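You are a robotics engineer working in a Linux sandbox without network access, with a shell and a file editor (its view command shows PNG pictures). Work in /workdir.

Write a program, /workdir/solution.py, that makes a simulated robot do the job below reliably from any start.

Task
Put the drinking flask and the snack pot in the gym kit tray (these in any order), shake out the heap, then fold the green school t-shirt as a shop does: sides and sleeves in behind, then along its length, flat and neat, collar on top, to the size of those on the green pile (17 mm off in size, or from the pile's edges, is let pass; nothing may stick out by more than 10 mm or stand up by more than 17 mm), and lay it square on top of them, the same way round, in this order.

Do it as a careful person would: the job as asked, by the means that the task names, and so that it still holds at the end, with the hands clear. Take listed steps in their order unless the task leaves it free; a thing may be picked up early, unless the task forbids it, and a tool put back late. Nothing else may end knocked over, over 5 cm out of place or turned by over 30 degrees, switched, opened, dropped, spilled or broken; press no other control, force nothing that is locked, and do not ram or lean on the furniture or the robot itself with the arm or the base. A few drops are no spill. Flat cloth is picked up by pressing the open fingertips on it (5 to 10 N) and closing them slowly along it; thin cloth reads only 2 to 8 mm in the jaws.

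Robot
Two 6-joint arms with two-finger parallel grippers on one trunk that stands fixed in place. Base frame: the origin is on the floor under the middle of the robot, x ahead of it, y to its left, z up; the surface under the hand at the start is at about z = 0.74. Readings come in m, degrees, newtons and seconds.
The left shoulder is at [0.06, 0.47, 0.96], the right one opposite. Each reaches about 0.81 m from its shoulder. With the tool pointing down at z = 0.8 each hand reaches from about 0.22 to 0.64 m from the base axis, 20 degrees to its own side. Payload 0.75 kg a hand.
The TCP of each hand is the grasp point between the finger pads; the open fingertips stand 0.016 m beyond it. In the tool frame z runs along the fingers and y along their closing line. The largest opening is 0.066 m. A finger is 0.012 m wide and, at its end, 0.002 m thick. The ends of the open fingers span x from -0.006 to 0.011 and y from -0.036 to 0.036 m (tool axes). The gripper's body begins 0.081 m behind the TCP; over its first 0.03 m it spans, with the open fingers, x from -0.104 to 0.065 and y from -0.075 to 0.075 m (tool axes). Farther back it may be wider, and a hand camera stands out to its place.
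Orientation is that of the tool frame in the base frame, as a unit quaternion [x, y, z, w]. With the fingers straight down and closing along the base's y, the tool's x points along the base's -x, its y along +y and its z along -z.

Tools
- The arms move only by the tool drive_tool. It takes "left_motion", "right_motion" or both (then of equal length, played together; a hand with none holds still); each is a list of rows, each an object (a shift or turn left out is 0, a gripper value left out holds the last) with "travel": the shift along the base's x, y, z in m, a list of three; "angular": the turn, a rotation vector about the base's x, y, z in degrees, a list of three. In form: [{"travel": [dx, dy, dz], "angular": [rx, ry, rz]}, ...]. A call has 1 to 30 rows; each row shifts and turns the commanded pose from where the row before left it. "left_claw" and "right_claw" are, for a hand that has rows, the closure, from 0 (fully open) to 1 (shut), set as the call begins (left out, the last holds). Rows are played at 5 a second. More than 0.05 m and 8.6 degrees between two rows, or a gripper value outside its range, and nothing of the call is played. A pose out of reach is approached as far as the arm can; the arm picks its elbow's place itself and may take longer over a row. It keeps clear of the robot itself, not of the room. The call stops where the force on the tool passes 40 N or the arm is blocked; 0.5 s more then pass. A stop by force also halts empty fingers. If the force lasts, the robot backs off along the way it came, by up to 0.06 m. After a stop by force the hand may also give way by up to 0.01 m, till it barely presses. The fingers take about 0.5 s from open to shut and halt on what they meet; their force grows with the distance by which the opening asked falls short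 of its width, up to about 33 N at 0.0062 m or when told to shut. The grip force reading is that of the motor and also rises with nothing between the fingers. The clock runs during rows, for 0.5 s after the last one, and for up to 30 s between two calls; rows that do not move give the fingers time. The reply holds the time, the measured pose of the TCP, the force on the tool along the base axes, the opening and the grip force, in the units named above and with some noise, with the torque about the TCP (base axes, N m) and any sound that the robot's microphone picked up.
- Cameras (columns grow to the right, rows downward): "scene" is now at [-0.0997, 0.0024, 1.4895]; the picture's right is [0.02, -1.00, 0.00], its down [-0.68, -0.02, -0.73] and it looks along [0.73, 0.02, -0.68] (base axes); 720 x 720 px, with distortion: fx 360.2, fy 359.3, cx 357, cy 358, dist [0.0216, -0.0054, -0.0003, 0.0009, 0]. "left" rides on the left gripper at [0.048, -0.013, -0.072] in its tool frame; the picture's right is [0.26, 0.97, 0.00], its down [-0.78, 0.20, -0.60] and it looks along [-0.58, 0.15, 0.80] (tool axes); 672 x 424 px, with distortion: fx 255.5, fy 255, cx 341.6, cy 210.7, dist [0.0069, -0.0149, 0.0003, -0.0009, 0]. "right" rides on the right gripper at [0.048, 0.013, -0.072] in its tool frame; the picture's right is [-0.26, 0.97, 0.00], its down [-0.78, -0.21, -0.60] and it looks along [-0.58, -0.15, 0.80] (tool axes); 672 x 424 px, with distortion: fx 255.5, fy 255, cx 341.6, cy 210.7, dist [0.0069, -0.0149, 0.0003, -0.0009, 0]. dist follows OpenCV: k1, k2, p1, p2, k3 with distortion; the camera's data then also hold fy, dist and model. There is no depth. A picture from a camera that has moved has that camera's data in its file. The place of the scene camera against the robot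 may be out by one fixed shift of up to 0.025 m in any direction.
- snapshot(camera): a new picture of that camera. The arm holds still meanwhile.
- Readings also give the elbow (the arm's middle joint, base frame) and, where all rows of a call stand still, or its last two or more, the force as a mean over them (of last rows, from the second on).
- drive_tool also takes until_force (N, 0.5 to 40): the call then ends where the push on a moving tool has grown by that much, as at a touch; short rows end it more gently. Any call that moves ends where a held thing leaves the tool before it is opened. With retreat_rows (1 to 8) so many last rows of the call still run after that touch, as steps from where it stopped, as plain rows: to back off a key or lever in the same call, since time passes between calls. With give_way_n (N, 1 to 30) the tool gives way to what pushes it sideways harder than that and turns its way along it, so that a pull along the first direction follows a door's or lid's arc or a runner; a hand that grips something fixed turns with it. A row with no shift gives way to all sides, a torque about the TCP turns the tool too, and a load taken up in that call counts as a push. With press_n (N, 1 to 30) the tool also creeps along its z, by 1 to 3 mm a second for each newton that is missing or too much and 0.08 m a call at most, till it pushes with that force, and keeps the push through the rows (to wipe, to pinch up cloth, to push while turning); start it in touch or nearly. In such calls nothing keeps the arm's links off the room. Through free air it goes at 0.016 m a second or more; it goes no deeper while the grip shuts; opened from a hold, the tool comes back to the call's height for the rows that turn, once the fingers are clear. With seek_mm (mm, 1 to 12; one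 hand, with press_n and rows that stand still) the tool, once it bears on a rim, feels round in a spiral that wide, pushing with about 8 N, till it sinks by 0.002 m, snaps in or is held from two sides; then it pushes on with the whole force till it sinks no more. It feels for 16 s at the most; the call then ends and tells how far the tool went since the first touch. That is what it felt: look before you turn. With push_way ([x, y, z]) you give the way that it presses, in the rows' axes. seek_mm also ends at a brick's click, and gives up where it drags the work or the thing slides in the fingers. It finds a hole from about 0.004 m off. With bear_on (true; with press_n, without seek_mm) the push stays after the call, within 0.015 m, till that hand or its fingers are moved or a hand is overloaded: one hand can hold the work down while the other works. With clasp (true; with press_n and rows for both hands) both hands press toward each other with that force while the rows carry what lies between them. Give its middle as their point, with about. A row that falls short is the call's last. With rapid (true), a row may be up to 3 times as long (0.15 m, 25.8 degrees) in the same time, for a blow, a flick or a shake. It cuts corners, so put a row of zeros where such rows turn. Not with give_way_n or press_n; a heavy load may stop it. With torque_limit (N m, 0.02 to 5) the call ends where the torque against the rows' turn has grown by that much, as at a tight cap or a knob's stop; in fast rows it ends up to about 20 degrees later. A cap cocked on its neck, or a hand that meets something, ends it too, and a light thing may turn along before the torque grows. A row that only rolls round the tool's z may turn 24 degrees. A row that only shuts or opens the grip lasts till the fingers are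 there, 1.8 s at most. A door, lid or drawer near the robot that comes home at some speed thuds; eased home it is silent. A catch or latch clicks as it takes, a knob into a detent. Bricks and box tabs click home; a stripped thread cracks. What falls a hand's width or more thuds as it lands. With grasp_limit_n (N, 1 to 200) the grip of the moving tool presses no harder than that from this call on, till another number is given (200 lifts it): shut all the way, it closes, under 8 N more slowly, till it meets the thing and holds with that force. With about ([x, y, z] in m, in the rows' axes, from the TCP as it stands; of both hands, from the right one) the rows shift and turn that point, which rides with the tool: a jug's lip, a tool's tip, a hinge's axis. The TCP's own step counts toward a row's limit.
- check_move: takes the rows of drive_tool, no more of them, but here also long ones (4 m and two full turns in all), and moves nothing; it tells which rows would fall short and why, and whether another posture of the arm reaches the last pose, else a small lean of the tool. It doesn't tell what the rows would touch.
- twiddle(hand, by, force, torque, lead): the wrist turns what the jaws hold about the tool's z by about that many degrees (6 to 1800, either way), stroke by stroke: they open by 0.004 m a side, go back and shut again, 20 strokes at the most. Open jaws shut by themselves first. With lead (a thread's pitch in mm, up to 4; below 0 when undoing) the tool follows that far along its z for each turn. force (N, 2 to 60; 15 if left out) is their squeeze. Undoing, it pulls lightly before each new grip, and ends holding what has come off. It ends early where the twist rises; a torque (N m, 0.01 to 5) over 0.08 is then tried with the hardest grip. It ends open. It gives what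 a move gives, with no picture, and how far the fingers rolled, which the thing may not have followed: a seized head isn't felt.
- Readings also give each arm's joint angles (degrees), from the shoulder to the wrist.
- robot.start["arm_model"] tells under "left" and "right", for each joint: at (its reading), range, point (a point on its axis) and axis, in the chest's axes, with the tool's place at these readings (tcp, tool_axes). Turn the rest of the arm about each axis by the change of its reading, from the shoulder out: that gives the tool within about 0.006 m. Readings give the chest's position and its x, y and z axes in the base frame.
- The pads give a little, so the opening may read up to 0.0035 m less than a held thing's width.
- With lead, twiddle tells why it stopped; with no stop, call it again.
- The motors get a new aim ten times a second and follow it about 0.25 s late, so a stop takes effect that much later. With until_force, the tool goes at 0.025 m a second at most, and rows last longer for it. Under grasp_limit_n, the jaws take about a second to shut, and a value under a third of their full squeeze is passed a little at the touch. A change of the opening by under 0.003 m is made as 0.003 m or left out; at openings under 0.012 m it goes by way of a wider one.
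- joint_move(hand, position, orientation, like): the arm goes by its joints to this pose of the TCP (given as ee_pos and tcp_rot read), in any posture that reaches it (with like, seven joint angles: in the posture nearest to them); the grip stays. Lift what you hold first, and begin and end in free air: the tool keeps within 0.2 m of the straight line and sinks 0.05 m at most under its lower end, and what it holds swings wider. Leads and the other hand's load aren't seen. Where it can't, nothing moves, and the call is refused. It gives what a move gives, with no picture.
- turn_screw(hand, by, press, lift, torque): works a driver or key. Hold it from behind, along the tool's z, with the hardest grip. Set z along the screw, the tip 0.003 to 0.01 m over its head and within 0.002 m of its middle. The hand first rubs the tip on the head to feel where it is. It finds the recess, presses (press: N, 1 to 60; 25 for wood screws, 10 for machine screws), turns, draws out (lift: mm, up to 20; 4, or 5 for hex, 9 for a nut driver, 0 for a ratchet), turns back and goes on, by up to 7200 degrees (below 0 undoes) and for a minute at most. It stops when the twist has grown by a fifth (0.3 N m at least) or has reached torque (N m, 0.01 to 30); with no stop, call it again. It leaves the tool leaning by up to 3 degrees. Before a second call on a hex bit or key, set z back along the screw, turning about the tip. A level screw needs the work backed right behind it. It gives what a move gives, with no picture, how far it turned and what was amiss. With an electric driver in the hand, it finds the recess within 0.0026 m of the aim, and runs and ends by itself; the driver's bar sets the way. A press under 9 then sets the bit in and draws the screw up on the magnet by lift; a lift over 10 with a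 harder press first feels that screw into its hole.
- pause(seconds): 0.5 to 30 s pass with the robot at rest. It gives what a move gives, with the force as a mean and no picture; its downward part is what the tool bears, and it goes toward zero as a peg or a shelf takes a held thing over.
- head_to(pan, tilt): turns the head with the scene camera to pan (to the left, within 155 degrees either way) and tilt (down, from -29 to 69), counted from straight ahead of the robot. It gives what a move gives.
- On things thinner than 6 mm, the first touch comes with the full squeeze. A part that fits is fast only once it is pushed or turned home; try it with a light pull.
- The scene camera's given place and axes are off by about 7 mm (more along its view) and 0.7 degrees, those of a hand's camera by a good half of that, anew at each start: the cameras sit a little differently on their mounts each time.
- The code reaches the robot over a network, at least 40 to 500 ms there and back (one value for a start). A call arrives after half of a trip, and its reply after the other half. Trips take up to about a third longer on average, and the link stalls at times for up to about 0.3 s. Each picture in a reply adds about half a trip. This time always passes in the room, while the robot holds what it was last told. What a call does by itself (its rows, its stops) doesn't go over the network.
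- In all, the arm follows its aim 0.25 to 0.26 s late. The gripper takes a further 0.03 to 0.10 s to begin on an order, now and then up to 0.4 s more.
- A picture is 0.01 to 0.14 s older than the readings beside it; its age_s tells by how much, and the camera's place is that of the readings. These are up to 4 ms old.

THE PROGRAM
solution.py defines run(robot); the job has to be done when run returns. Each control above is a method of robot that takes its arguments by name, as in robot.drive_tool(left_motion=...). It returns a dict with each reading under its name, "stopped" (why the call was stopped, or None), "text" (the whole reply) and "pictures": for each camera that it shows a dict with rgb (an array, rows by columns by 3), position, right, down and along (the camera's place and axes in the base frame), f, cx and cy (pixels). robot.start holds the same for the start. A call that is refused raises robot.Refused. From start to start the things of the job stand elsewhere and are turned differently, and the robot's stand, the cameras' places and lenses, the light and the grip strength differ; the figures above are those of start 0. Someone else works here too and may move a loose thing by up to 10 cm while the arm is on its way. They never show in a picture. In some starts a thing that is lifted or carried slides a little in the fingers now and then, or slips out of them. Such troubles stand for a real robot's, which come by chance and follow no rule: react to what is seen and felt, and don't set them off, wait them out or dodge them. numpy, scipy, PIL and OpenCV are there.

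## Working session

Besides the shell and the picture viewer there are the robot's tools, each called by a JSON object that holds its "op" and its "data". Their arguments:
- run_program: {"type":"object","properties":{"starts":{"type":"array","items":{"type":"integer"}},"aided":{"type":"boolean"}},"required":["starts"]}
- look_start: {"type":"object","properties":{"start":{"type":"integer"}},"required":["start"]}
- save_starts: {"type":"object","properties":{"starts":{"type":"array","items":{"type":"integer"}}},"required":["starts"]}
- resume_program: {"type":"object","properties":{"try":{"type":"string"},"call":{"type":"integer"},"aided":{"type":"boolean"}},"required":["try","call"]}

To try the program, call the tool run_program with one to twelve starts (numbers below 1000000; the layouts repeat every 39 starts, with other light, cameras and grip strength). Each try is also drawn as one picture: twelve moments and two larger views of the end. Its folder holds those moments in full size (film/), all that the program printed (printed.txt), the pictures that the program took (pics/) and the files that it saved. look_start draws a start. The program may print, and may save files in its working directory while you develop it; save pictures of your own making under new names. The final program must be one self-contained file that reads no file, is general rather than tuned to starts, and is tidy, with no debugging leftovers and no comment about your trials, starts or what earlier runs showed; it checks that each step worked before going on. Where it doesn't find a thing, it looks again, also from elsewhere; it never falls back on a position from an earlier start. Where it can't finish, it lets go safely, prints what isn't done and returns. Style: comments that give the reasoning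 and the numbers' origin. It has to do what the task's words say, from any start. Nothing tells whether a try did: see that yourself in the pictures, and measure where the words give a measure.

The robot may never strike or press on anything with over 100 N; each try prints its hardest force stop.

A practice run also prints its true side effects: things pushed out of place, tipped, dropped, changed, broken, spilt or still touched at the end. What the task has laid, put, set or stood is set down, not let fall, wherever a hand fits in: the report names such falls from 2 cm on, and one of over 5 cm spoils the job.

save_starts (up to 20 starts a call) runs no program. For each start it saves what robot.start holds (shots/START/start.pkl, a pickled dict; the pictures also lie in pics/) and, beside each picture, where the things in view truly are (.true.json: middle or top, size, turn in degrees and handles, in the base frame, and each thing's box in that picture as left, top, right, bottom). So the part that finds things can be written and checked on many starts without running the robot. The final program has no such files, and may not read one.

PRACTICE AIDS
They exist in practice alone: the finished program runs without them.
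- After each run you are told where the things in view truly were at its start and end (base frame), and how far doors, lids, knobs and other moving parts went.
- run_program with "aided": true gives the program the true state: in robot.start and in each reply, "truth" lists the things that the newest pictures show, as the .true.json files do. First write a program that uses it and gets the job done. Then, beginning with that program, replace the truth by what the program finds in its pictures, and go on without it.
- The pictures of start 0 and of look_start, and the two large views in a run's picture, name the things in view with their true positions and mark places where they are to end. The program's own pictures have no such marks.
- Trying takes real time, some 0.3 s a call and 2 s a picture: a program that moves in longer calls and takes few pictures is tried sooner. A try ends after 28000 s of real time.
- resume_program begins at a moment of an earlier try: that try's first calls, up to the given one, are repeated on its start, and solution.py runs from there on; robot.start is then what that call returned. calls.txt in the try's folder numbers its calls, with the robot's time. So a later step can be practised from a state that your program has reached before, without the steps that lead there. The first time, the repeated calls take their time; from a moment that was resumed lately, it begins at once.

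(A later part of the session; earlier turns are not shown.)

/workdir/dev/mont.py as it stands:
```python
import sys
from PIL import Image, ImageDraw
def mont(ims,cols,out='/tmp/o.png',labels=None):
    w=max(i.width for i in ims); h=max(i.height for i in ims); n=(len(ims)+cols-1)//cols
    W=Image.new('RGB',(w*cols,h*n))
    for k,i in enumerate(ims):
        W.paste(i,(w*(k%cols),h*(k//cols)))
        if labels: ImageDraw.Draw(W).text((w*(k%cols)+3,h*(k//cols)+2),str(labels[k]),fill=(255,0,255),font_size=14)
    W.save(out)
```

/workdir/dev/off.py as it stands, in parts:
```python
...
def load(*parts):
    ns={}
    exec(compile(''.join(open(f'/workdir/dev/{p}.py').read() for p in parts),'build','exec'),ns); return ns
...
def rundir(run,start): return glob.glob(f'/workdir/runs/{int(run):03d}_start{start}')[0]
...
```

```bash
cd /workdir; cat dev/cloth.py dev/handle.py dev/e8.py dev/debug.py
```

```text
# ----------------------------------------------------------------------------------------------
# Seeing the shirt
# ----------------------------------------------------------------------------------------------
CELL = 0.002
PLAN = np.stack(np.meshgrid(np.arange(0.19, 0.93, CELL), np.arange(-0.46, 0.52, CELL), indexing="ij"), -1)


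def from_plan(cells):
    return PLAN[0, 0] + np.asarray(cells, float) * CELL


def to_plan(points):
    return (np.asarray(points, float) - PLAN[0, 0]) / CELL


class Cloth:
    """The shirt as the head sees it, drawn from straight above as if it were `height` thick."""

    def __init__(self, view, balance, pile, height=0.005):
        ground = np.dstack([PLAN, np.full(PLAN.shape[:2], TABLE + height)])
        green = likeness(view, balance, *GREEN)
        if pile is not None:
            hull = cv2.convexHull(view.pixel(placed(box(PILE_LONG + 0.02, PILE_WIDE + 0.02, 0, PILE_TALL), pile))
                                  .astype(np.int32))
            cv2.fillConvexPoly(green, hull, 0)
        self.green = view.sample(green, ground)
        self.rgb = view.sample(view.rgb, ground)
        parts, count = ndimage.label(ndimage.binary_closing(self.green > 0.5, iterations=2))
        sizes = np.bincount(parts.ravel(), minlength=2)[1:]
        self.mask = ndimage.binary_fill_holes(parts == 1 + np.argmax(sizes))
        self.area = self.mask.sum() * CELL ** 2
        if self.area < 0.008:
            raise Trouble("the shirt is not to be seen")
        self.points = PLAN[self.mask]
        self.middle = self.points.mean(0)
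        yellow = view.sample(likeness(view, balance, (40, 80), 0.3, 45), ground)
        self.sun = PLAN[(yellow > 0.5) & self.mask]
        outline = max(cv2.findContours(self.mask.astype(np.uint8), cv2.RETR_EXTERNAL, cv2.CHAIN_APPROX_NONE)[0], key=len)
        outline = ndimage.gaussian_filter1d(from_plan(outline[:, 0, ::-1]), 1.5, axis=0, mode="wrap")
        run = np.r_[0, np.cumsum(np.linalg.norm(np.diff(outline, axis=0), axis=1))]
        self.outline = np.stack([np.interp(np.arange(0, run[-1], CELL), run, part) for part in outline.T], -1)

    def inwards(self, point, radius=0.04):
        """From a point of the outline into the cloth."""
        return unit(self.points[np.linalg.norm(self.points - point, axis=1) < radius].mean(0) - point)

    def corners(self, radius=0.04):
        """The outline's points where the cloth fills under 140 degrees of a circle round them."""
        disc = cv2.getStructuringElement(cv2.MORPH_ELLIPSE, (2 * round(radius / CELL) + 1,) * 2).astype(np.float32)
        filled = cv2.filter2D(self.mask.astype(np.float32), -1, disc / disc.sum())
        angles = 360 * ndimage.map_coordinates(filled, to_plan(self.outline).T, order=1)
        sharpest = (angles == ndimage.minimum_filter1d(angles, 31, mode="wrap")) & (angles < 140)
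        return self.outline[sharpest], angles[sharpest]

    def grip_at(self, corner, inset=0.018):
        """Where to pinch this corner, and the bearing that the fingers close across."""
        inwards = self.inwards(corner)
        return corner + inwards * inset, bearing(inwards)


# ----------------------------------------------------------------------------------------------
# Handling cloth
# ----------------------------------------------------------------------------------------------
NEAR_EDGE = 0.25        # nearer than this, an upright gripper would meet the robot's own platform
HOLDS = 0.0012          # empty jaws read 0, a good pinch of this shirt 2 to 6 mm
PRESS = {"press_n": 7, "push_way": [0, 0, -1]}


def pinch_turn(hand, xy, yaw, least_lean=0):
    """The tool's turn for a pinch: both fingertips level, closing as nearly across `yaw` as the
    reach allows. None if it is out of reach."""
    out = outwards(hand, xy)
    yaw = out + wrap(yaw - out, 180)
    for steepest in (25, 50):
        for share in np.linspace(0, 1, 7):
            for lean in range(least_lean, steepest + 1, 2):
                turn = tool(yaw + (out - yaw) * share, lean)
                if (xy[0] > NEAR_EDGE + 0.002 * lean * way(yaw_of(turn))[0]
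                        and all(reachable(hand, at(xy, height), turn) for height in (-0.01, 0.02))):
                    return turn
    return None


def pinch(bench, grips, opening=0.042, floor=0.0, least_lean=0):
    """Presses the open fingertips on the cloth and shuts them. grips: {hand: (xy, yaw)}.
    Returns the hands that hold cloth."""
    turns = {hand: pinch_turn(hand, *grip, least_lean) for hand, grip in grips.items()}
    if None in turns.values():
        raise Trouble("the cloth is out of reach")
    spots = {hand: at(grip[0], floor) for hand, grip in grips.items()}
    bench.go({hand: [(at(bench.aim[hand][0], max(bench.aim[hand][0][2] - TABLE, 0.09)), None),
                     (spots[hand] + UP * 0.1, turns[hand]), (spots[hand] + UP * 0.03, None)] for hand in grips},
             claw=1 - opening / 0.066)
    # The tips touch at a reading up to 7 mm off the table's height, so the last bit goes by feel.
    bench.move({hand: [(spots[hand] + UP * 0.008 - bench.lag(hand), None)] for hand in grips}, speed=0.06)
    still = {hand: [(None, None)] for hand in grips}
    bench.move(still, rows=[6], **PRESS)
    bench.move(still, claw=1, **PRESS)
    for hand in grips:      # the command has crept on to some 8 mm under the tips
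        bench.aim[hand] = (np.r_[bench.aim[hand][0][:2], bench.tip(hand)[2] - 0.008], bench.aim[hand][1])
    return holding(bench, grips)


def holding(bench, hands=HANDS):
    return [hand for hand in hands if HOLDS < bench.opening(hand) < 0.025]


def aloft(hand, xy, height):
    """A way point whose tool leans outwards the more the higher and farther it is, which keeps the
    wrist bent by some 35 degrees and the elbow well short of straight."""
    lean = 115 * height + 120 * max(np.linalg.norm(xy - SHOULDER[hand][:2]) - 0.52, 0)
    return at(xy, height), tool(outwards(hand, xy), lean)


def shake(bench, hands, times=2):
    return bench.move({hand: [(bench.aim[hand][0] - UP * 0.1, None), (None, None),
                              (bench.aim[hand][0], None), (None, None)] * times for hand in hands},
                      speed=0.7, rapid=True)


def let_go(bench, hands):
    bench.go({hand: [(None, None)] for hand in hands}, claw=0.55)


def draw_out(bench, hand="left"):
    """Lifts the shirt by one point, shakes it and draws it across the table. What trails is the
    point farthest from the grip, so a corner of the hem or the end of a sleeve."""
    start, end = np.array([0.45, -0.04]), np.array([0.32, 0.42])

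    def over(share, height):
        return aloft(hand, start + (end - start) * share, height)

    return (bench.move({hand: [(bench.aim[hand][0] + UP * 0.08, None), over(0.25, 0.56)]})
            or shake(bench, [hand])
            or bench.move({hand: [over(0, 0.54), over(0.08, 0.42), over(0.55, 0.17), over(1, 0.025)]}))


def abreast(ys, *stations):
    """Paths that keep each hand at its y. A station is (x, height), or one such for each hand."""
    return {hand: [aloft(hand, np.array([x, ys[hand]]), height)
                   for x, height in (station[hand] if isinstance(station, dict) else station for station in stations)]
            for hand in HANDS}


def hang(bench, ys, station):
    """Lifts the shirt by two points and shakes it out."""
    paths = abreast(ys, station)
    return (bench.move({hand: [(bench.aim[hand][0] + UP * 0.08, None)] + paths[hand] for hand in HANDS})
            or shake(bench, HANDS))


def lay_by_ends(bench):
    """Held by two points half a metre apart, the shirt is shaken, flung forward and drawn in."""
    wide = np.linalg.norm(bench.tip("left") - bench.tip("right")) + 0.01
    ys = {"right": -0.11, "left": wide - 0.11}
    return (hang(bench, ys, (0.42, 0.46))
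            or bench.move(abreast(ys, (0.58, 0.40), (0.55, 0.30), (0.48, 0.17), (0.38, 0.08), (NEAR_EDGE + 0.01, 0.02)),
                          speed=0.7, rows=[2, 2, 2, 3, 4], rapid=True))


def print_faces_robot(bench, view):
    """Whether the sun shows on the shirt that hangs between the hands."""
    left, right = bench.tip("left"), bench.tip("right")
    share, drop = np.meshgrid(np.linspace(-0.25, 1.25, 110), np.linspace(0.05, 0.33, 70))
    sheet = right + (left - right) * share[..., None] - UP * drop[..., None]
    green = ndimage.binary_fill_holes(view.sample(likeness(view, bench.balance, *GREEN), sheet) > 0.5)
    yellow = view.sample(likeness(view, bench.balance, (35, 85), 0.3, 20), sheet) > 0.5
    log('sun cells', (green & yellow).sum(), yellow.sum())
    return (green & yellow).sum() > 25


def lay_by_side(bench, sleeve):
    hem = "left" if sleeve == "right" else "right"
    ys = {"right": -0.10, "left": 0.185} if hem == "right" else {"right": -0.015, "left": 0.27}

    def both(of_sleeve, of_hem):
        return {sleeve: of_sleeve, hem: of_hem}

    stop = hang(bench, ys, both((0.42, 0.58), (0.42, 0.50)))
    if stop: return None
    bench.move({hand: [(None, None)] for hand in HANDS}, rows=[2])
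    face_down = print_faces_robot(bench, bench.look())
    stop = bench.move(abreast(ys, both((0.60, 0.47), (0.60, 0.39)), both((0.56, 0.38), (0.56, 0.30)),
                              both((0.44, 0.28), (0.44, 0.19)), both((0.24, 0.22), (0.255, 0.11))),
                      speed=0.7, rows=[2, 2, 2, 5], rapid=True)
    if stop: return None
    bench.look()
    stop = bench.move(abreast(ys, both((0.255, 0.14), (0.26, 0.06)), both((0.35, 0.10), (0.295, 0.045)),
                              both((0.41, 0.02), (0.325, 0.015))), speed=0.15)
    return None if stop else face_down


def far_corner(cloth, direction):
    return cloth.outline[np.argmax(cloth.outline @ way(direction))]


@guarded
def run(robot):
    b=Bench(robot)
    b.calibrate(); log('fix',np.round(b.fix*1000,1),{h:np.round(b.offset[h]*1000,1) for h in HANDS})
    pickle.dump((b.fix,b.offset,b.balance,b.hand_balance),open('cal.pkl','wb'))
    try: stow(b)
    except Trouble as e: log('STOW FAILED',e); print('stow failed'); b.park()
    v=b.look(); pile=b.find('pile',v,((.38,-.31),.13)); log('PILE',pile)
    def see(h=0.005): return Cloth(b.look(),b.balance,pile,h)
    c=Cloth(v,b.balance,pile,0.012)
    C,A=c.corners(0.03); C=np.array([p for p in C if c.inwards(p)[0]>-0.6 and pinch_turn('left',*c.grip_at(p))])
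    if not len(C): C=c.outline[[np.argmax(c.outline[:,1])]]
    tip=C[np.argmax(np.linalg.norm(C-c.middle,axis=1))]
    for k in range(3):
        log('ONE',np.round(tip,3))
        if pinch(b,{'left':c.grip_at(tip)}): draw_out(b)
        c=see(); here=b.tip('left')[:2]
        tip=c.outline[np.argmax(np.linalg.norm(c.outline-here,axis=1))]; L=np.linalg.norm(tip-here); log('strip',round(L,3))
        if L>0.43 and holding(b,['left']): break
        let_go(b,['left'])
    def must(hand,c,tip):
        for inset in (0.018,0.028):
            if pinch(b,{hand:c.grip_at(tip,inset)}): return
        raise Trouble('missed')
    must('right',c,tip)
    for k in range(2):
        stop=lay_by_ends(b); log('ENDS',stop)
        if stop or len(holding(b))<2: raise Trouble('lost')
        c=see(); here=b.tip('right')[:2]
        C,A=c.corners(); far=[p for p in C if p[0]>0.42]; log('corners',np.round(C,3).tolist(),np.round(A))
        l,r=far_corner(c,30),far_corner(c,-30)
        if np.linalg.norm(l-r)>0.26 and min(l[0],r[0])>0.44: tip,sleeve=r,'right'
        else:
            tip=far_corner(c,0); sleeve='left' if np.linalg.norm(tip-here)<0.38 else None
        log('NEXT',np.round(tip,3),sleeve)
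        let_go(b,['left']); must('left',c,tip)
        if sleeve: break
    for k in range(2):
        face=lay_by_side(b,sleeve); log('SIDE',sleeve,face); c=see()
        if face is None: raise Trouble('lost')
        let_go(b,HANDS); b.park(); c=see()
        if face: break
        s=SIDE[sleeve]; hem='left' if sleeve=='right' else 'right'
        if k==0:
            got=pinch(b,{sleeve:c.grip_at(far_corner(c,s*15)),hem:c.grip_at(far_corner(c,-s*60))})
            if len(got)<2: raise Trouble('missed')
    print('done',sleeve,face)

# ---- development only
import os, time, pickle, sys
START=int(os.getcwd().split('start')[-1].split('_')[0]) if 'start' in os.path.basename(os.getcwd()) else 0
_T0=time.time(); _LOG=open('log.txt','a') if 'runs' in os.getcwd() else sys.stdout
TRUTH=[None]; PICS=[]
def log(*a):
    print(*a,file=_LOG,flush=True)
def truth(name='green school t-shirt'):
    t=[x for x in (TRUTH[0] or []) if x['name']==name]
    return t[0] if t else None
_move=Arms.move; _pic=Arms.picture; _NCALL=[0]
def _lmove(s,paths,*a,**k):
    stop=_move(s,paths,*a,**k); r=s.reply
    o='[%4.0f|%5.1f] %s'%(time.time()-_T0,r['clock'],(sys._getframe(2) if sys._getframe(1).f_code.co_name=='go' else sys._getframe(1)).f_code.co_name[:12].ljust(12))
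    for h in paths:
        z=s.turn(h).apply(UP)
        o+=' %s %s e=%s l=%.0f F=%s w=%.1f'%(h[0].upper(),np.round(s.tip(h),3),np.round((s.tip(h)-s.aim[h][0])*1000).astype(int),np.degrees(np.arccos(-z[2])),np.round(r[h+'_contact_force']).astype(int),r[h+'_width']*1000)
    ex=[l for l in r['text'].split('\n') if not l.startswith(('left_','right_','clock','chest','head','left joints allow','right joints allow','stops so far'))]
    log(o,*ex)
    return stop
def _lpic(s,camera):
    r=s.robot.snapshot(camera=camera); TRUTH[0]=r.get('truth') or TRUTH[0]; t=truth()
    f=sorted(x for x in os.listdir('pics') if x.endswith(camera+'.png'))
    f=f[-1] if f else '?'
    log('  pic',f,*((t['own_corners'],t.get('neck'),'open',t['lies_open'],'top',t['top_z']) if t and camera=='scene' else ()))
    PICS.append(dict(file=f,reply={k:v for k,v in s.reply.items() if k not in('pictures','truth')},truth=TRUTH[0],aim={h:(s.aim[h][0],s.aim[h][1].as_quat()) for h in HANDS}))
    pickle.dump(PICS,open('pics.pkl','wb'))
    return r['pictures'][camera]
Arms.move=_lmove; Arms.picture=_lpic

_locate=locate
def locate(view,balance,name,near,within):
    p,q=_locate(view,balance,name,near,within)
    N={'pot':'snack pot','flask':'drinking flask','tray':'gym kit tray','pile':'folded green t-shirt'}
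    t=truth(N.get(name))
    log('  locate',name,np.round(p,3),'q=%.2f'%q,*(('err',np.round((p[:2]-t['centre'][:2])*1000)) if t else ()))
    return p,q
def guarded(f):
    def run(robot):
        try: f(robot)
        except Exception as e:
            import traceback; log(traceback.format_exc()); print('ERR',repr(e)[:100])
    return run
```

```bash
cd /workdir; cat dev/lg.sh; dev/lg.sh 012 40 1 200 190
```

```text
#!/bin/sh
# lg.sh run start from to
sed -n "/$3/,/$4/p" /workdir/runs/$1_start$2/log.txt | grep -v "^  pic" | sed 's/^\[ *[0-9]*|/[/; s/  */ /g; s/\[ /[/g; s/ \]/]/g; s/0\././g' | cut -c1-${5:-130}
[6.2] calibrate L [.29 .37 .773] e=[0 0 13] l=14 F=[2 -2 3] w=66.1 R [.277 -.102 .765] e=[-3 -2 5] l=15 F=[0 1 3] w=66.1
[1.1] calibrate L [.558 .379 .768] e=[-2 -1 8] l=15 F=[2 0 3] w=66.1 R [.469 -.123 .762] e=[-1 -3 2] l=15 F=[1 2 2] w=66.1
fix [-8.4 -.4 -8.6 -2. 4.8 -18.7] {'left': array([-.1, .8, .]), 'right': array([.6, -.8, .])}
[14.4] park L [.333 .402 .966] e=[3 2 6] l=1 F=[7 -2 0] w=66.1 R [.328 -.417 .96] e=[-2 3 0] l=1 F=[7 1 2] w=66.1
 locate tray [.622 -.353 -.822] q=.78 err [-3. 6.]
 locate pot [.577 -.226 -.227] q=.85 err [-6. 5.]
 locate flask [.672 -.228 5.256] q=.57 err [1. 5.]
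[17.7] take R [.522 -.227 .886] e=[-7 -1 -4] l=21 F=[-7 -5 1] w=66.1
 locate pot [.577 -.226 -.277] q=.86 err [-6. 5.]
 locate tray [.624 -.353 -.977] q=.57 err [-1. 6.]
[2.3] take R [.566 -.227 .795] e=[-7 -2 -2] l=21 F=[-9 -5 3] w=66.1
 hand sees [.4 -3.6] lateral -3.6
[22.5] take R [.581 -.23 .753] e=[-10 -2 -2] l=21 F=[-11 -4 5] w=66.1
[24.3] take R [.583 -.229 .754] e=[-7 -2 -1] l=22 F=[-8 -4 3] w=48.3
[25.7] set_down R [.578 -.232 .799] e=[-5 -3 -17] l=21 F=[10 5 -6] w=47.9
[28.0] set_down R [.599 -.365 .801] e=[-8 -1 -15] l=20 F=[14 4 -4] w=47.9
 locate tray [.621 -.353 -1.321] q=.56 err [-4. 6.]
 held [6.1 -8.1 .]
[31.2] set_down R [.611 -.362 .757] e=[-3 1 3] l=22 F=[-9 -2 8] w=47.9
[32.4] set_down R [.613 -.363 .757] e=[-1 0 2] l=22 F=[-1 0 6] w=62.6
[34.1] stow R [.579 -.363 .889] e=[-4 -2 -18] l=20 F=[2 0 -5] w=63.0
[35.6] take R [.63 -.242 .885] e=[-7 0 -5] l=21 F=[-14 -4 -1] w=65.8
 locate flask [.672 -.229 5.257] q=.61 err [1. 4.]
 locate tray [.621 -.352 -1.163] q=.78 err [-4. 6.]
[37.9] take R [.657 -.237 .827] e=[-9 -3 -5] l=21 F=[-14 -6 2] w=65.8
 hand sees [7.1 .9] lateral -1.8
[4.3] take R [.68 -.228 .778] e=[-7 -2 -5] l=22 F=[-17 -6 3] w=65.8
[42.0] take R [.681 -.228 .778] e=[-6 -3 -5] l=22 F=[-17 -7 3] w=42.3
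[43.5] set_down R [.674 -.231 .812] e=[-7 -3 -29] l=20 F=[3 2 -7] w=42.3
[45.6] set_down R [.663 -.329 .834] e=[-4 -1 -18] l=21 F=[19 4 -3] w=42.3
 locate tray [.621 -.352 -1.003] q=.69 err [-4. 6.]
[48.4] set_down R [.67 -.325 .786] e=[0 2 6] l=24 F=[1 1 8] w=42.3
[49.6] set_down R [.671 -.325 .786] e=[1 2 10] l=24 F=[-1 0 10] w=42.3
[5.9] set_down R [.673 -.325 .786] e=[2 2 13] l=24 F=[1 1 12] w=42.3
[52.1] set_down R [.669 -.328 .775] e=[-1 -1 3] l=23 F=[3 0 3] w=56.0
[53.8] stow R [.633 -.336 .887] e=[-7 2 -20] l=21 F=[2 0 -5] w=56.3
[56.8] park L [.329 .402 .966] e=[-1 2 6] l=1 F=[2 -1 -1] w=66.1 R [.331 -.421 .963] e=[1 -1 3] l=1 F=[8 2 0] w=66.1
 locate tray [.621 -.352 -1.009] q=.71 err [-4. 6.]
 locate pot [.588 -.365 -1.447] q=.79 err [-2. 7.]
 locate flask [.659 -.302 -11.521] q=.25 err [-9. 19.]
 locate pile [.381 -.294 -1.223] q=.64 err [-8. 11.]
PILE [.38093397 -.29435366 -1.22290853]
ONE [.355 .172]
[61.4] pinch L [.372 .179 .782] e=[0 1 12] l=1 F=[1 -1 4] w=42.0
[62.9] pinch L [.37 .179 .745] e=[-2 1 9] l=1 F=[1 -1 4] w=42.0
[64.9] pinch L [.371 .179 .739] e=[-1 1 3] l=1 F=[-4 3 14] w=42.7
[67.2] pinch L [.371 .182 .738] e=[-1 4 2] l=1 F=[-7 7 16] w=3.2
[7.9] draw_out L [.42 .075 1.294] e=[2 0 -6] l=65 F=[-6 6 -8] w=3.2
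[73.5] shake L [.424 .077 1.299] e=[7 2 -1] l=65 F=[-7 7 -10] w=3.2
[78.4] draw_out L [.32 .417 .772] e=[0 -3 7] l=4 F=[2 -1 3] w=3.2
strip .43
[8.3] let_go L [.319 .417 .771] e=[-1 -3 6] l=3 F=[-1 0 3] w=3.1
ONE [.541 .048]
[84.0] pinch L [.527 .062 .771] e=[-6 -3 1] l=12 F=[0 0 3] w=42.0
[85.2] pinch L [.532 .069 .745] e=[-7 2 -3] l=11 F=[-13 10 4] w=42.0
[87.3] pinch L [.536 .066 .743] e=[-3 -1 -5] l=12 F=[-8 6 10] w=41.6
[93.2] pinch L [.539 .067 .742] e=[1 -1 -5] l=13 F=[-5 4 9] w=6.3
[96.6] draw_out L [.424 .067 1.282] e=[7 -8 -18] l=64 F=[2 -2 -4] w=5.9
[99.7] shake L [.42 .073 1.296] e=[2 -2 -4] l=65 F=[-5 4 -7] w=4.6
[104.6] draw_out L [.319 .415 .77] e=[-1 -5 5] l=4 F=[2 -1 4] w=4.2
strip .418
[106.5] let_go L [.317 .416 .769] e=[-3 -4 4] l=4 F=[2 0 3] w=3.1
ONE [.459 .021]
[11.0] pinch L [.451 .041 .772] e=[-5 2 2] l=2 F=[-2 2 2] w=42.3
[111.5] pinch L [.453 .041 .744] e=[-8 4 -3] l=2 F=[-11 13 3] w=42.3
[113.6] pinch L [.458 .037 .741] e=[-3 0 -6] l=2 F=[7 -9 11] w=41.6
[119.4] pinch L [.46 .038 .74] e=[-1 1 -6] l=2 F=[-4 6 10] w=4.2
[122.9] draw_out L [.423 .07 1.284] e=[5 -5 -16] l=64 F=[1 -1 -2] w=3.8
[125.5] shake L [.42 .071 1.301] e=[3 -4 1] l=65 F=[-5 8 -10] w=3.8
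[13.5] draw_out L [.317 .418 .774] e=[-3 -2 9] l=4 F=[2 -1 4] w=3.8
strip .426
[132.4] let_go L [.317 .418 .773] e=[-3 -2 8] l=4 F=[1 -1 3] w=29.7
[136.1] pinch R [.342 .007 .772] e=[-1 -2 2] l=1 F=[0 2 3] w=42.0
[137.6] pinch R [.341 .007 .745] e=[-2 -5 -1] l=1 F=[-7 -12 4] w=42.0
[139.6] pinch R [.343 .01 .744] e=[0 -2 -2] l=1 F=[-6 -10 11] w=42.0
[141.4] pinch R [.342 .012 .744] e=[-1 0 -2] l=1 F=[-6 -11 9] w=3.8
[144.7] hang L [.417 .312 1.196] e=[-3 3 -4] l=52 F=[-5 3 -4] w=29.7 R [.423 -.104 1.186] e=[3 6 -14] l=51 F=[4 4 0] w=3.5
[147.1] shake L [.419 .31 1.204] e=[-1 2 4] l=52 F=[-4 2 -6] w=29.7 R [.418 -.113 1.205] e=[-2 -3 5] l=52 F=[-6 -5 -8] w=3.5
[15.6] lay_by_ends L [.259 .309 .768] e=[-1 1 8] l=3 F=[1 -1 4] w=29.7 R [.258 -.109 .769] e=[-2 1 9] l=3 F=[0 2 4] w=3.5
ENDS None
Traceback (most recent call last):
 File "solution.py", line 807, in run
 try: f(robot)
 ~^^^^^^^
 File "solution.py", line 876, in run
 if stop or len(holding(b))<2: raise Trouble('lost')
 ^^^^^^^^^^^^^^^^^^^^^
<run_path>.Trouble: lost
```

```bash
cd /workdir; cat dev/things.py; dev/lg.sh 012 74 "take" "PILE" 190 | tail -22
```

```text
# ----------------------------------------------------------------------------------------------
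# Finding the solid things
# ----------------------------------------------------------------------------------------------
TABLE_X, TABLE_Y = (0.215, 0.90), (-0.45, 0.52)      # the part of the table top that the head sees
BOARD = 0.006                                           # the board that all but the heap stand on
POT_LONG, POT_WIDE, POT_TALL = 0.064, 0.050, 0.033
FLASK_WIDE, FLASK_TALL, FLASK_BLUE = 0.043, 0.103, 0.068   # blue up to its white cap
TRAY_LONG, TRAY_WIDE, TRAY_TALL, TRAY_FLOOR = 0.150, 0.130, 0.030, 0.004
PILE_LONG, PILE_WIDE, PILE_TALL = 0.214, 0.176, 0.042


def ramp(values, low, high):
    return np.clip((values - low) / (high - low), 0, 1)


def colours(view, balance):
    """Hue (degrees), saturation and brightness, after the table's grey has been made neutral."""
    rgb = cv2.GaussianBlur(view.rgb.astype(np.float32), (0, 0), 0.6) * np.float32(balance.mean() / balance)
    return np.moveaxis(cv2.cvtColor(rgb + 3, cv2.COLOR_RGB2HSV), -1, 0)


def table_grey(view):
    """The median colour of the pale, bare table."""
    x, y = np.meshgrid(np.linspace(0.25, 0.85, 40), np.linspace(-0.12, 0.48, 40))
    rgb = view.sample(view.rgb, np.stack([x, y, np.full_like(x, TABLE)], -1)).reshape(-1, 3).astype(float)
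    bare = rgb.min(1) > np.maximum(0.7 * rgb.max(1), 50)
    return np.median(rgb[bare] if bare.any() else rgb, axis=0)


def likeness(view, balance, hues, least_saturation, least_chroma):
    """From 0 to 1, how well each pixel fits this colour."""
    hue, saturation, brightness = colours(view, balance)
    hue = hue - 10 * ramp(brightness, 220, 255)     # overexposed, the warm colours turn yellower
    off = np.abs(wrap(hue - sum(hues) / 2)) - (hues[1] - hues[0]) / 2
    return (ramp(-off, -4, 4) * ramp(saturation, least_saturation - 0.08, least_saturation + 0.08)
            * ramp(saturation * brightness, least_chroma * 0.8, least_chroma * 1.2)).astype(np.float32)


# Hues, least saturation and least chroma, each about halfway between the thing and the board.
BLUE, ORANGE, YELLOW = ((198, 250), 0.42, 15), ((-5, 25), 0.25, 66), ((28, 70), 0.25, 70)
GREEN = ((105, 180), 0.25, 3)


def box(long, wide, low, high, radius=0.0):
    return np.array([[*(np.sign(way(angle)) * (long / 2 - radius, wide / 2 - radius) + way(angle) * radius), z]
                     for angle in range(15, 360, 30) for z in (low, high)])


def placed(shape, pose):
    """The points of a shape at the pose (x, y, yaw in degrees), standing on the board."""
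    return Rotation.from_euler("z", pose[2], degrees=True).apply(shape) + at(pose, BOARD)


ROUND = np.array([way(angle) * FLASK_WIDE / 2 for angle in range(0, 360, 20)])
SHAPES = {
    "pot": (ORANGE, box(POT_LONG, POT_WIDE, POT_TALL - 0.006, POT_TALL)),
    "flask": (BLUE, np.array([[*rim, z] for rim in ROUND for z in (0, FLASK_BLUE)])),
    "lying flask": (BLUE, np.array([[x, rim[0], rim[1] + FLASK_WIDE / 2] for rim in ROUND
                                    for x in (-FLASK_BLUE / 2, FLASK_BLUE / 2)])),
    "tray": (YELLOW, box(TRAY_LONG, TRAY_WIDE, 0, TRAY_TALL, 0.015)),
    "pile": (GREEN, np.array([[x, y * side, z] for side in (1, -1) for z in (0.012, PILE_TALL - 0.002)
                              for x, y in ((0.102, 0.05), (0.085, 0.088), (-0.092, 0.084), (-0.105, 0.04))])),
}


def outline_fit(view, like, shape, pose, margin):
    """The colour's step across the shape's outline, `margin` pixels to either side, from 0 to 1."""
    hull = cv2.convexHull(view.pixel(placed(shape, pose)).astype(np.float32))[:, 0].astype(float)
    edges = np.roll(hull, -1, 0) - hull
    lengths = np.linalg.norm(edges, axis=1) + 1e-9
    normals = np.c_[edges[:, 1], -edges[:, 0]] / lengths[:, None]
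    spots = hull[:, None] + edges[:, None] * ((np.arange(16) + 0.5) / 16)[:, None]
    offsets = np.array([-1, -0.5, 0.5, 1])
    points = spots + normals[:, None] * offsets[:, None, None, None] * margin
    seen = ndimage.map_coordinates(like, [points[..., 1], points[..., 0]], order=1).mean(2)
    return -np.sign(offsets) @ seen @ lengths / lengths.sum() / 2


def locate(view, balance, name, near, within):
    """The best pose (x, y, yaw) of the named thing around `near`, and how well it fits."""
    colour, shape = SHAPES[name]
    like = likeness(view, balance, *colour)
    cell = 0.004
    x, y = np.meshgrid(np.arange(*TABLE_X, cell), np.arange(*TABLE_Y, cell), indexing="ij")
    plan = view.sample(like, np.stack([x, y, np.full_like(x, TABLE + BOARD + shape[:, 2].mean())], -1))
    # Patches of the thing's size that are full of its colour, with little of it around.
    size = max(int(np.ptp(shape[:, 1]) / cell), 3)
    fill = ndimage.uniform_filter(plan, size) - 0.5 * ndimage.uniform_filter(plan, 2 * size)
    fill[np.hypot(x - near[0], y - near[1]) > within] = -1
    peaks = np.argwhere(fill == ndimage.maximum_filter(fill, size // 2))
    spots = [(x[i, j], y[i, j]) for i, j in sorted(peaks, key=lambda peak: -fill[tuple(peak)])[:3]]
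    per_metre = view.focal[0] / np.linalg.norm(at(spots[0], 0) - view.place)
    yaws = (0,) if name == "flask" else range(-75, 91, 15)
    poses = [np.array([spot[0] + ahead, spot[1], yaw])
             for spot in spots for yaw in yaws for ahead in (-0.012, 0, 0.012)]
    for margin in (0.012, 0.004):
        def misfit(pose):
            return -outline_fit(view, like, shape, pose, margin * per_metre)
        fits = [optimize.minimize(misfit, pose, method="Nelder-Mead", options={
            "initial_simplex": np.vstack([pose, pose + np.diag([margin / 2, margin / 2, 4])]),
            "xatol": 0.05, "fatol": 3e-4, "maxfev": 120}) for pose in sorted(poses, key=misfit)[:4]]
        poses = [fit.x for fit in fits]
    best = min(fits, key=lambda fit: fit.fun)
    return np.array([*best.x[:2], wrap(best.x[2], 180)]), -best.fun
[38.7] set_down R [.665 -.306 .788] e=[1 1 10] l=23 F=[2 0 9] w=42.2
[39.7] set_down R [.667 -.305 .788] e=[2 1 13] l=23 F=[-1 -1 12] w=42.2
[4.7] set_down R [.664 -.307 .779] e=[0 -1 5] l=22 F=[-3 -1 5] w=56.0
[42.2] stow R [.633 -.319 .886] e=[-3 2 -21] l=20 F=[2 0 -5] w=56.0
[44.8] park L [.33 .4 .962] e=[0 0 2] l=1 F=[2 -1 -1] w=65.9 R [.334 -.419 .96] e=[4 1 0] l=1 F=[8 2 0] w=65.9
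 locate tray [.617 -.338 5.349] q=.67 err [-1. 2.]
 locate pot [.588 -.336 1.504] q=.68 err [. 4.]
 locate flask [.719 -.295 -17.8] q=.18 err [54. -2.]
[47.8] take R [.672 -.309 .887] e=[-3 -3 -3] l=26 F=[-14 -4 0] w=65.9
 locate flask [.72 -.295 -5.676] q=.17 err [55. -2.]
 locate tray [.616 -.337 5.41] q=.68 err [-2. 3.]
[49.5] take R [.703 -.299 .828] e=[-5 -2 -4] l=26 F=[-18 -5 1] w=65.9
 hand sees [-34.5 12.5] lateral 2.9
[51.6] take R [.725 -.27 .785] e=[-2 1 1] l=30 F=[0 1 4] w=65.9
[52.8] take R [.724 -.27 .784] e=[-2 1 0] l=30 F=[-19 -5 4] w=27.2
[54.2] stow R [.68 -.283 .884] e=[-6 -2 -23] l=24 F=[4 1 -5] w=65.9
[56.8] park L [.33 .4 .963] e=[0 0 3] l=1 F=[2 0 0] w=65.9 R [.332 -.417 .963] e=[2 3 3] l=1 F=[7 2 1] w=65.9
 locate tray [.617 -.337 5.425] q=.67 err [-1. 3.]
 locate pot [.586 -.337 1.223] q=.69 err [-. 3.]
 locate flask [.659 -.279 9.758] q=.25 err [-4. 17.]
 locate pile [.371 -.306 4.982] q=.64 err [-6. 6.]
PILE [.3714771 -.30583155 4.98244874]
```

```bash
cd /workdir; cat dev/camera.py dev/off.py dev/sheet.py; ls runs/012_start40/pics | head -40; cat runs/012_start40/printed.txt | tail -5
```

```text
# ----------------------------------------------------------------------------------------------
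# The cameras
# ----------------------------------------------------------------------------------------------
class View:
    """A picture with its camera. `fix` corrects the camera's place (m) and its aim (rad)."""

    def __init__(self, picture, fix=(0.0,) * 6):
        self.picture = picture
        self.rgb = picture["rgb"]
        self.place = np.array(picture["position"], float) + fix[:3]
        given = Rotation.from_matrix(np.array([picture[key] for key in ("right", "down", "along")]).T)
        self.axes = (Rotation.from_rotvec(fix[3:]) * given).as_matrix()
        self.focal = np.array([picture["f"], picture.get("fy", picture["f"])])
        self.centre = np.array([picture["cx"], picture["cy"]])
        self.dist = np.array(picture.get("dist", np.zeros(5)), float)

    def pixel(self, points):
        local = (np.asarray(points, float) - self.place) @ self.axes
        depth = np.maximum(local[..., 2], 1e-3)
        x, y = local[..., 0] / depth, local[..., 1] / depth
        k1, k2, p1, p2, k3 = self.dist
        square = np.minimum(x * x + y * y, 3.0)     # the lens model holds inside the picture only
        radial = 1 + square * (k1 + square * (k2 + square * k3))
        return np.stack([x * radial + 2 * p1 * x * y + p2 * (square + 2 * x * x),
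                         y * radial + 2 * p2 * x * y + p1 * (square + 2 * y * y)], -1) * self.focal + self.centre

    def ray(self, pixels):
        flat = ((np.asarray(pixels, float) - self.centre) / self.focal).reshape(-1, 1, 2)
        flat = cv2.undistortPoints(flat, np.eye(3), self.dist).reshape(-1, 2)
        return (np.c_[flat, np.ones(len(flat))] @ self.axes.T).reshape(*np.shape(pixels)[:-1], 3)

    def on_plane(self, pixels, height):
        """x and y of what these pixels show, if it is so high above the table."""
        rays = self.ray(pixels)
        return self.place[:2] + rays[..., :2] * (TABLE + height - self.place[2]) / rays[..., 2:]

    def sample(self, image, points):
        pixels = self.pixel(points).astype(np.float32)
        return cv2.remap(image, pixels[..., 0], pixels[..., 1], cv2.INTER_LINEAR)


def finger_fit(view, tip, turn, opening, side, shifts):
    """How well one open finger, a dark wedge against the table, fits at each shift in the picture."""
    def darkness(along, beyond):
        along, beyond = np.broadcast_arrays(np.atleast_1d(along), beyond)
        points = tip + turn.apply(np.c_[np.full(along.size, FINGER_EDGE), side * (opening / 2 + beyond), along])
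        spots = view.pixel(points)[None] + shifts[:, None]
        return ndimage.map_coordinates(dark, [spots[..., 1], spots[..., 0]], order=1).mean(1)

    grey = cv2.cvtColor(view.rgb, cv2.COLOR_RGB2GRAY).astype(np.float32)
    column, row = np.round(view.pixel(tip)).astype(int)
    bright = np.percentile(grey[max(row - 30, 0):row + 30, max(column - 40, 0):column + 40], 70)
    dark = np.clip((0.85 - grey / bright) / 0.65, 0, 1)
    back = np.linspace(0.002, 0.022, 6)
    beside = darkness(-back[:4], -0.006) + darkness(-back[:3], 0.010 + 0.6 * back[:3])
    return darkness(-back, 0.001 + 0.2 * back) - beside / 3 - darkness(0.005, np.array([-0.002, 0.001, 0.004])) / 2


FINGER_EDGE = 0.006     # tool x of the finger's edge that faces the head: half its width


def square(reach, step):
    steps = np.arange(-reach, reach + step / 2, step)
    return np.stack(np.meshgrid(steps, steps), -1).reshape(-1, 2)


def see_fingertips(shots):
    """For each shot (hand, view, tip, turn, opening) that shows both fingers: the hand, the point
    between their ends and its pixel. All are off by about the same shift, that of the camera."""
    shifts = square(30, 1.0)                        # 25 mm, 7 mm and 0.7 degrees, with room to spare
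    fits = [ndimage.maximum_filter(finger_fit(*shot[1:], side, shifts).reshape(61, 61), 5)
            for shot in shots for side in (1, -1)]
    shifts = shifts[np.argmax(ndimage.gaussian_filter(sum(fits), 1))] + square(5, 0.25)
    found = []
    for hand, view, tip, turn, opening in shots:
        fits = np.array([finger_fit(view, tip, turn, opening, side, shifts) for side in (1, -1)])
        if fits.max(1).min() > 0.35:
            point = tip + turn.apply((FINGER_EDGE, 0, 0))
            found.append((hand, point, view.pixel(point) + shifts[fits.argmax(1)].mean(0)))
    return found


def fit_camera(picture, sightings):
    """The correction of the head camera, and of each arm's readings, that puts the fingertips where
    they were seen. Also gives by how many pixels each sighting is missed."""
    hands, points, pixels = (np.array(part) for part in zip(*sightings))
    likely = np.array([0.016] * 3 + [math.radians(0.7)] * 3 + [0.004] * 4)

    def misses(fix):
        offsets = np.where((hands == "left")[:, None], [*fix[6:8], 0], [*fix[8:], 0])
        return View(picture, fix[:6]).pixel(points + offsets) - pixels

    fix = optimize.least_squares(lambda fix: np.r_[misses(fix).ravel(), fix / likely * 0.7], np.zeros(10),
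                                 x_scale=likely, loss="soft_l1", f_scale=1.5).x
    return fix[:6], {"left": np.r_[fix[6:8], 0], "right": np.r_[fix[8:], 0]}, np.linalg.norm(misses(fix), axis=1)
"""Offline helpers: load the build's namespace and a run's pictures."""
import sys,os,json,pickle,glob
import numpy as np, cv2
from PIL import Image, ImageDraw
sys.path.insert(0,'/workdir/dev')
from mont import mont
def load(*parts):
    ns={}
    exec(compile(''.join(open(f'/workdir/dev/{p}.py').read() for p in parts),'build','exec'),ns); return ns
def picture(path):
    d=json.load(open(path[:-4]+'.json')); d['rgb']=np.array(Image.open(path).convert('RGB')); return d
def rundir(run,start): return glob.glob(f'/workdir/runs/{int(run):03d}_start{start}')[0]
def cal(d): return pickle.load(open(d+'/cal.pkl','rb'))
def plan(ns,view,x=(0.19,0.80),y=(-0.45,0.5),h=0.005,px=0.001,grid=0.05):
    """top view, x up, y left"""
    xs=np.arange(x[1],x[0],-px); ys=np.arange(y[1],y[0],-px)
    X,Y=np.meshgrid(xs,ys,indexing='ij')
    pix=view.pixel(np.stack([X,Y,np.full_like(X,.74+h)],-1)).astype(np.float32)
    im=Image.fromarray(cv2.remap(view.rgb,pix[...,0],pix[...,1],cv2.INTER_CUBIC)); d=ImageDraw.Draw(im)
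    to=lambda p:((y[1]-p[1])/px,(x[1]-p[0])/px)
    if grid:
        for gx in np.arange(np.ceil(x[0]/grid)*grid,x[1],grid):
            for gy in np.arange(np.ceil(y[0]/grid)*grid,y[1],grid):
                u,v=to((gx,gy)); d.ellipse((u-1,v-1,u+1,v+1),fill=(255,0,0))
            d.text((2,to((gx,0))[1]-5),'%.2f'%gx,fill=(255,255,0))
        for gy in np.arange(np.ceil(y[0]/grid/2)*grid*2,y[1],grid*2): d.text((to((0,gy))[0]-10,im.height-12),'%.1f'%gy,fill=(255,255,0))
    return im,d,to
"""sheet.py RUN start[,start..] fromRegex [cols] : montage of the scene pictures logged after the regex"""
import sys,re; sys.path.insert(0,'/workdir/dev')
from off import *
run=sys.argv[1]; ims=[];L=[]; cols=int(sys.argv[4]) if len(sys.argv)>4 else 5
for s in sys.argv[2].split(','):
    d=rundir(run,s); t=open(d+'/log.txt').read(); m=re.search(sys.argv[3],t); t=t[m.start():] if m else ''
    fs=re.findall(r'pic (\d+_scene.png)',t)
    for f in fs:
        ims.append(Image.open(d+'/pics/'+f).crop((110,190,590,505)).resize((320,210),Image.LANCZOS)); L.append(f'{s} {f[:3]}')
    while len(ims)%cols: ims.append(Image.new('RGB',(320,210))); L.append('')
mont(ims,cols,'/tmp/o.png',L)
000_left.json
000_left.png
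000_right.json
000_right.png
000_scene.json
000_scene.png
004_scene.json
004_scene.png
006_scene.json
006_scene.png
007_right.json
007_right.png
009_scene.json
009_scene.png
011_scene.json
011_scene.png
013_right.json
013_right.png
019_scene.json
019_scene.png
020_right.json
020_right.png
026_scene.json
026_scene.png
028_right.json
028_right.png
034_scene.json
034_scene.png
042_scene.json
042_scene.png
043_scene.json
043_scene.png
054_scene.json
054_scene.png
066_scene.json
066_scene.png
078_scene.json
078_scene.png
ERR Trouble('lost')
```

```bash
cd /workdir; cat > /tmp/t/a1.py <<'E'
import sys; sys.path.insert(0,'/workdir/dev')
from off import *
ims=[];L=[]
for s in (40,74,39):
    d=rundir(12,s)
    fs=sorted(glob.glob(d+'/pics/*_scene.png'))
    for f in fs:
        n=int(os.path.basename(f)[:3])
        if 25<n<45:
            ims.append(Image.open(f).crop((420,230,580,360)).resize((480,390),Image.LANCZOS)); L.append(f'{s} {n}')
    P=pickle.load(open(d+'/pics.pkl','rb'))
    print(s,[ (t['name'],t['centre'],t.get('size'),t.get('turn')) for t in P[3]['truth'] if t['name'] in('gym kit tray','drinking flask')])
print(L)
mont(ims[:9],3,'/tmp/o.png',L[:9])
E
python3 /tmp/t/a1.py
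```

```text
40 [('drinking flask', [0.671, -0.233, 0.797], [0.044, 0.044, 0.103], None), ('gym kit tray', [0.625, -0.359, 0.761], [0.13, 0.15, 0.03], None)]
74 [('drinking flask', [0.65, -0.21, 0.797], [0.044, 0.044, 0.103], None), ('gym kit tray', [0.618, -0.34, 0.761], [0.13, 0.15, 0.03], None)]
39 [('drinking flask', [0.669, -0.246, 0.797], [0.044, 0.044, 0.103], None), ('gym kit tray', [0.62, -0.371, 0.761], [0.13, 0.15, 0.03], None)]
['40 26', '40 34', '40 42', '40 43', '74 33', '74 41', '74 43', '39 33', '39 39', '39 40']
```

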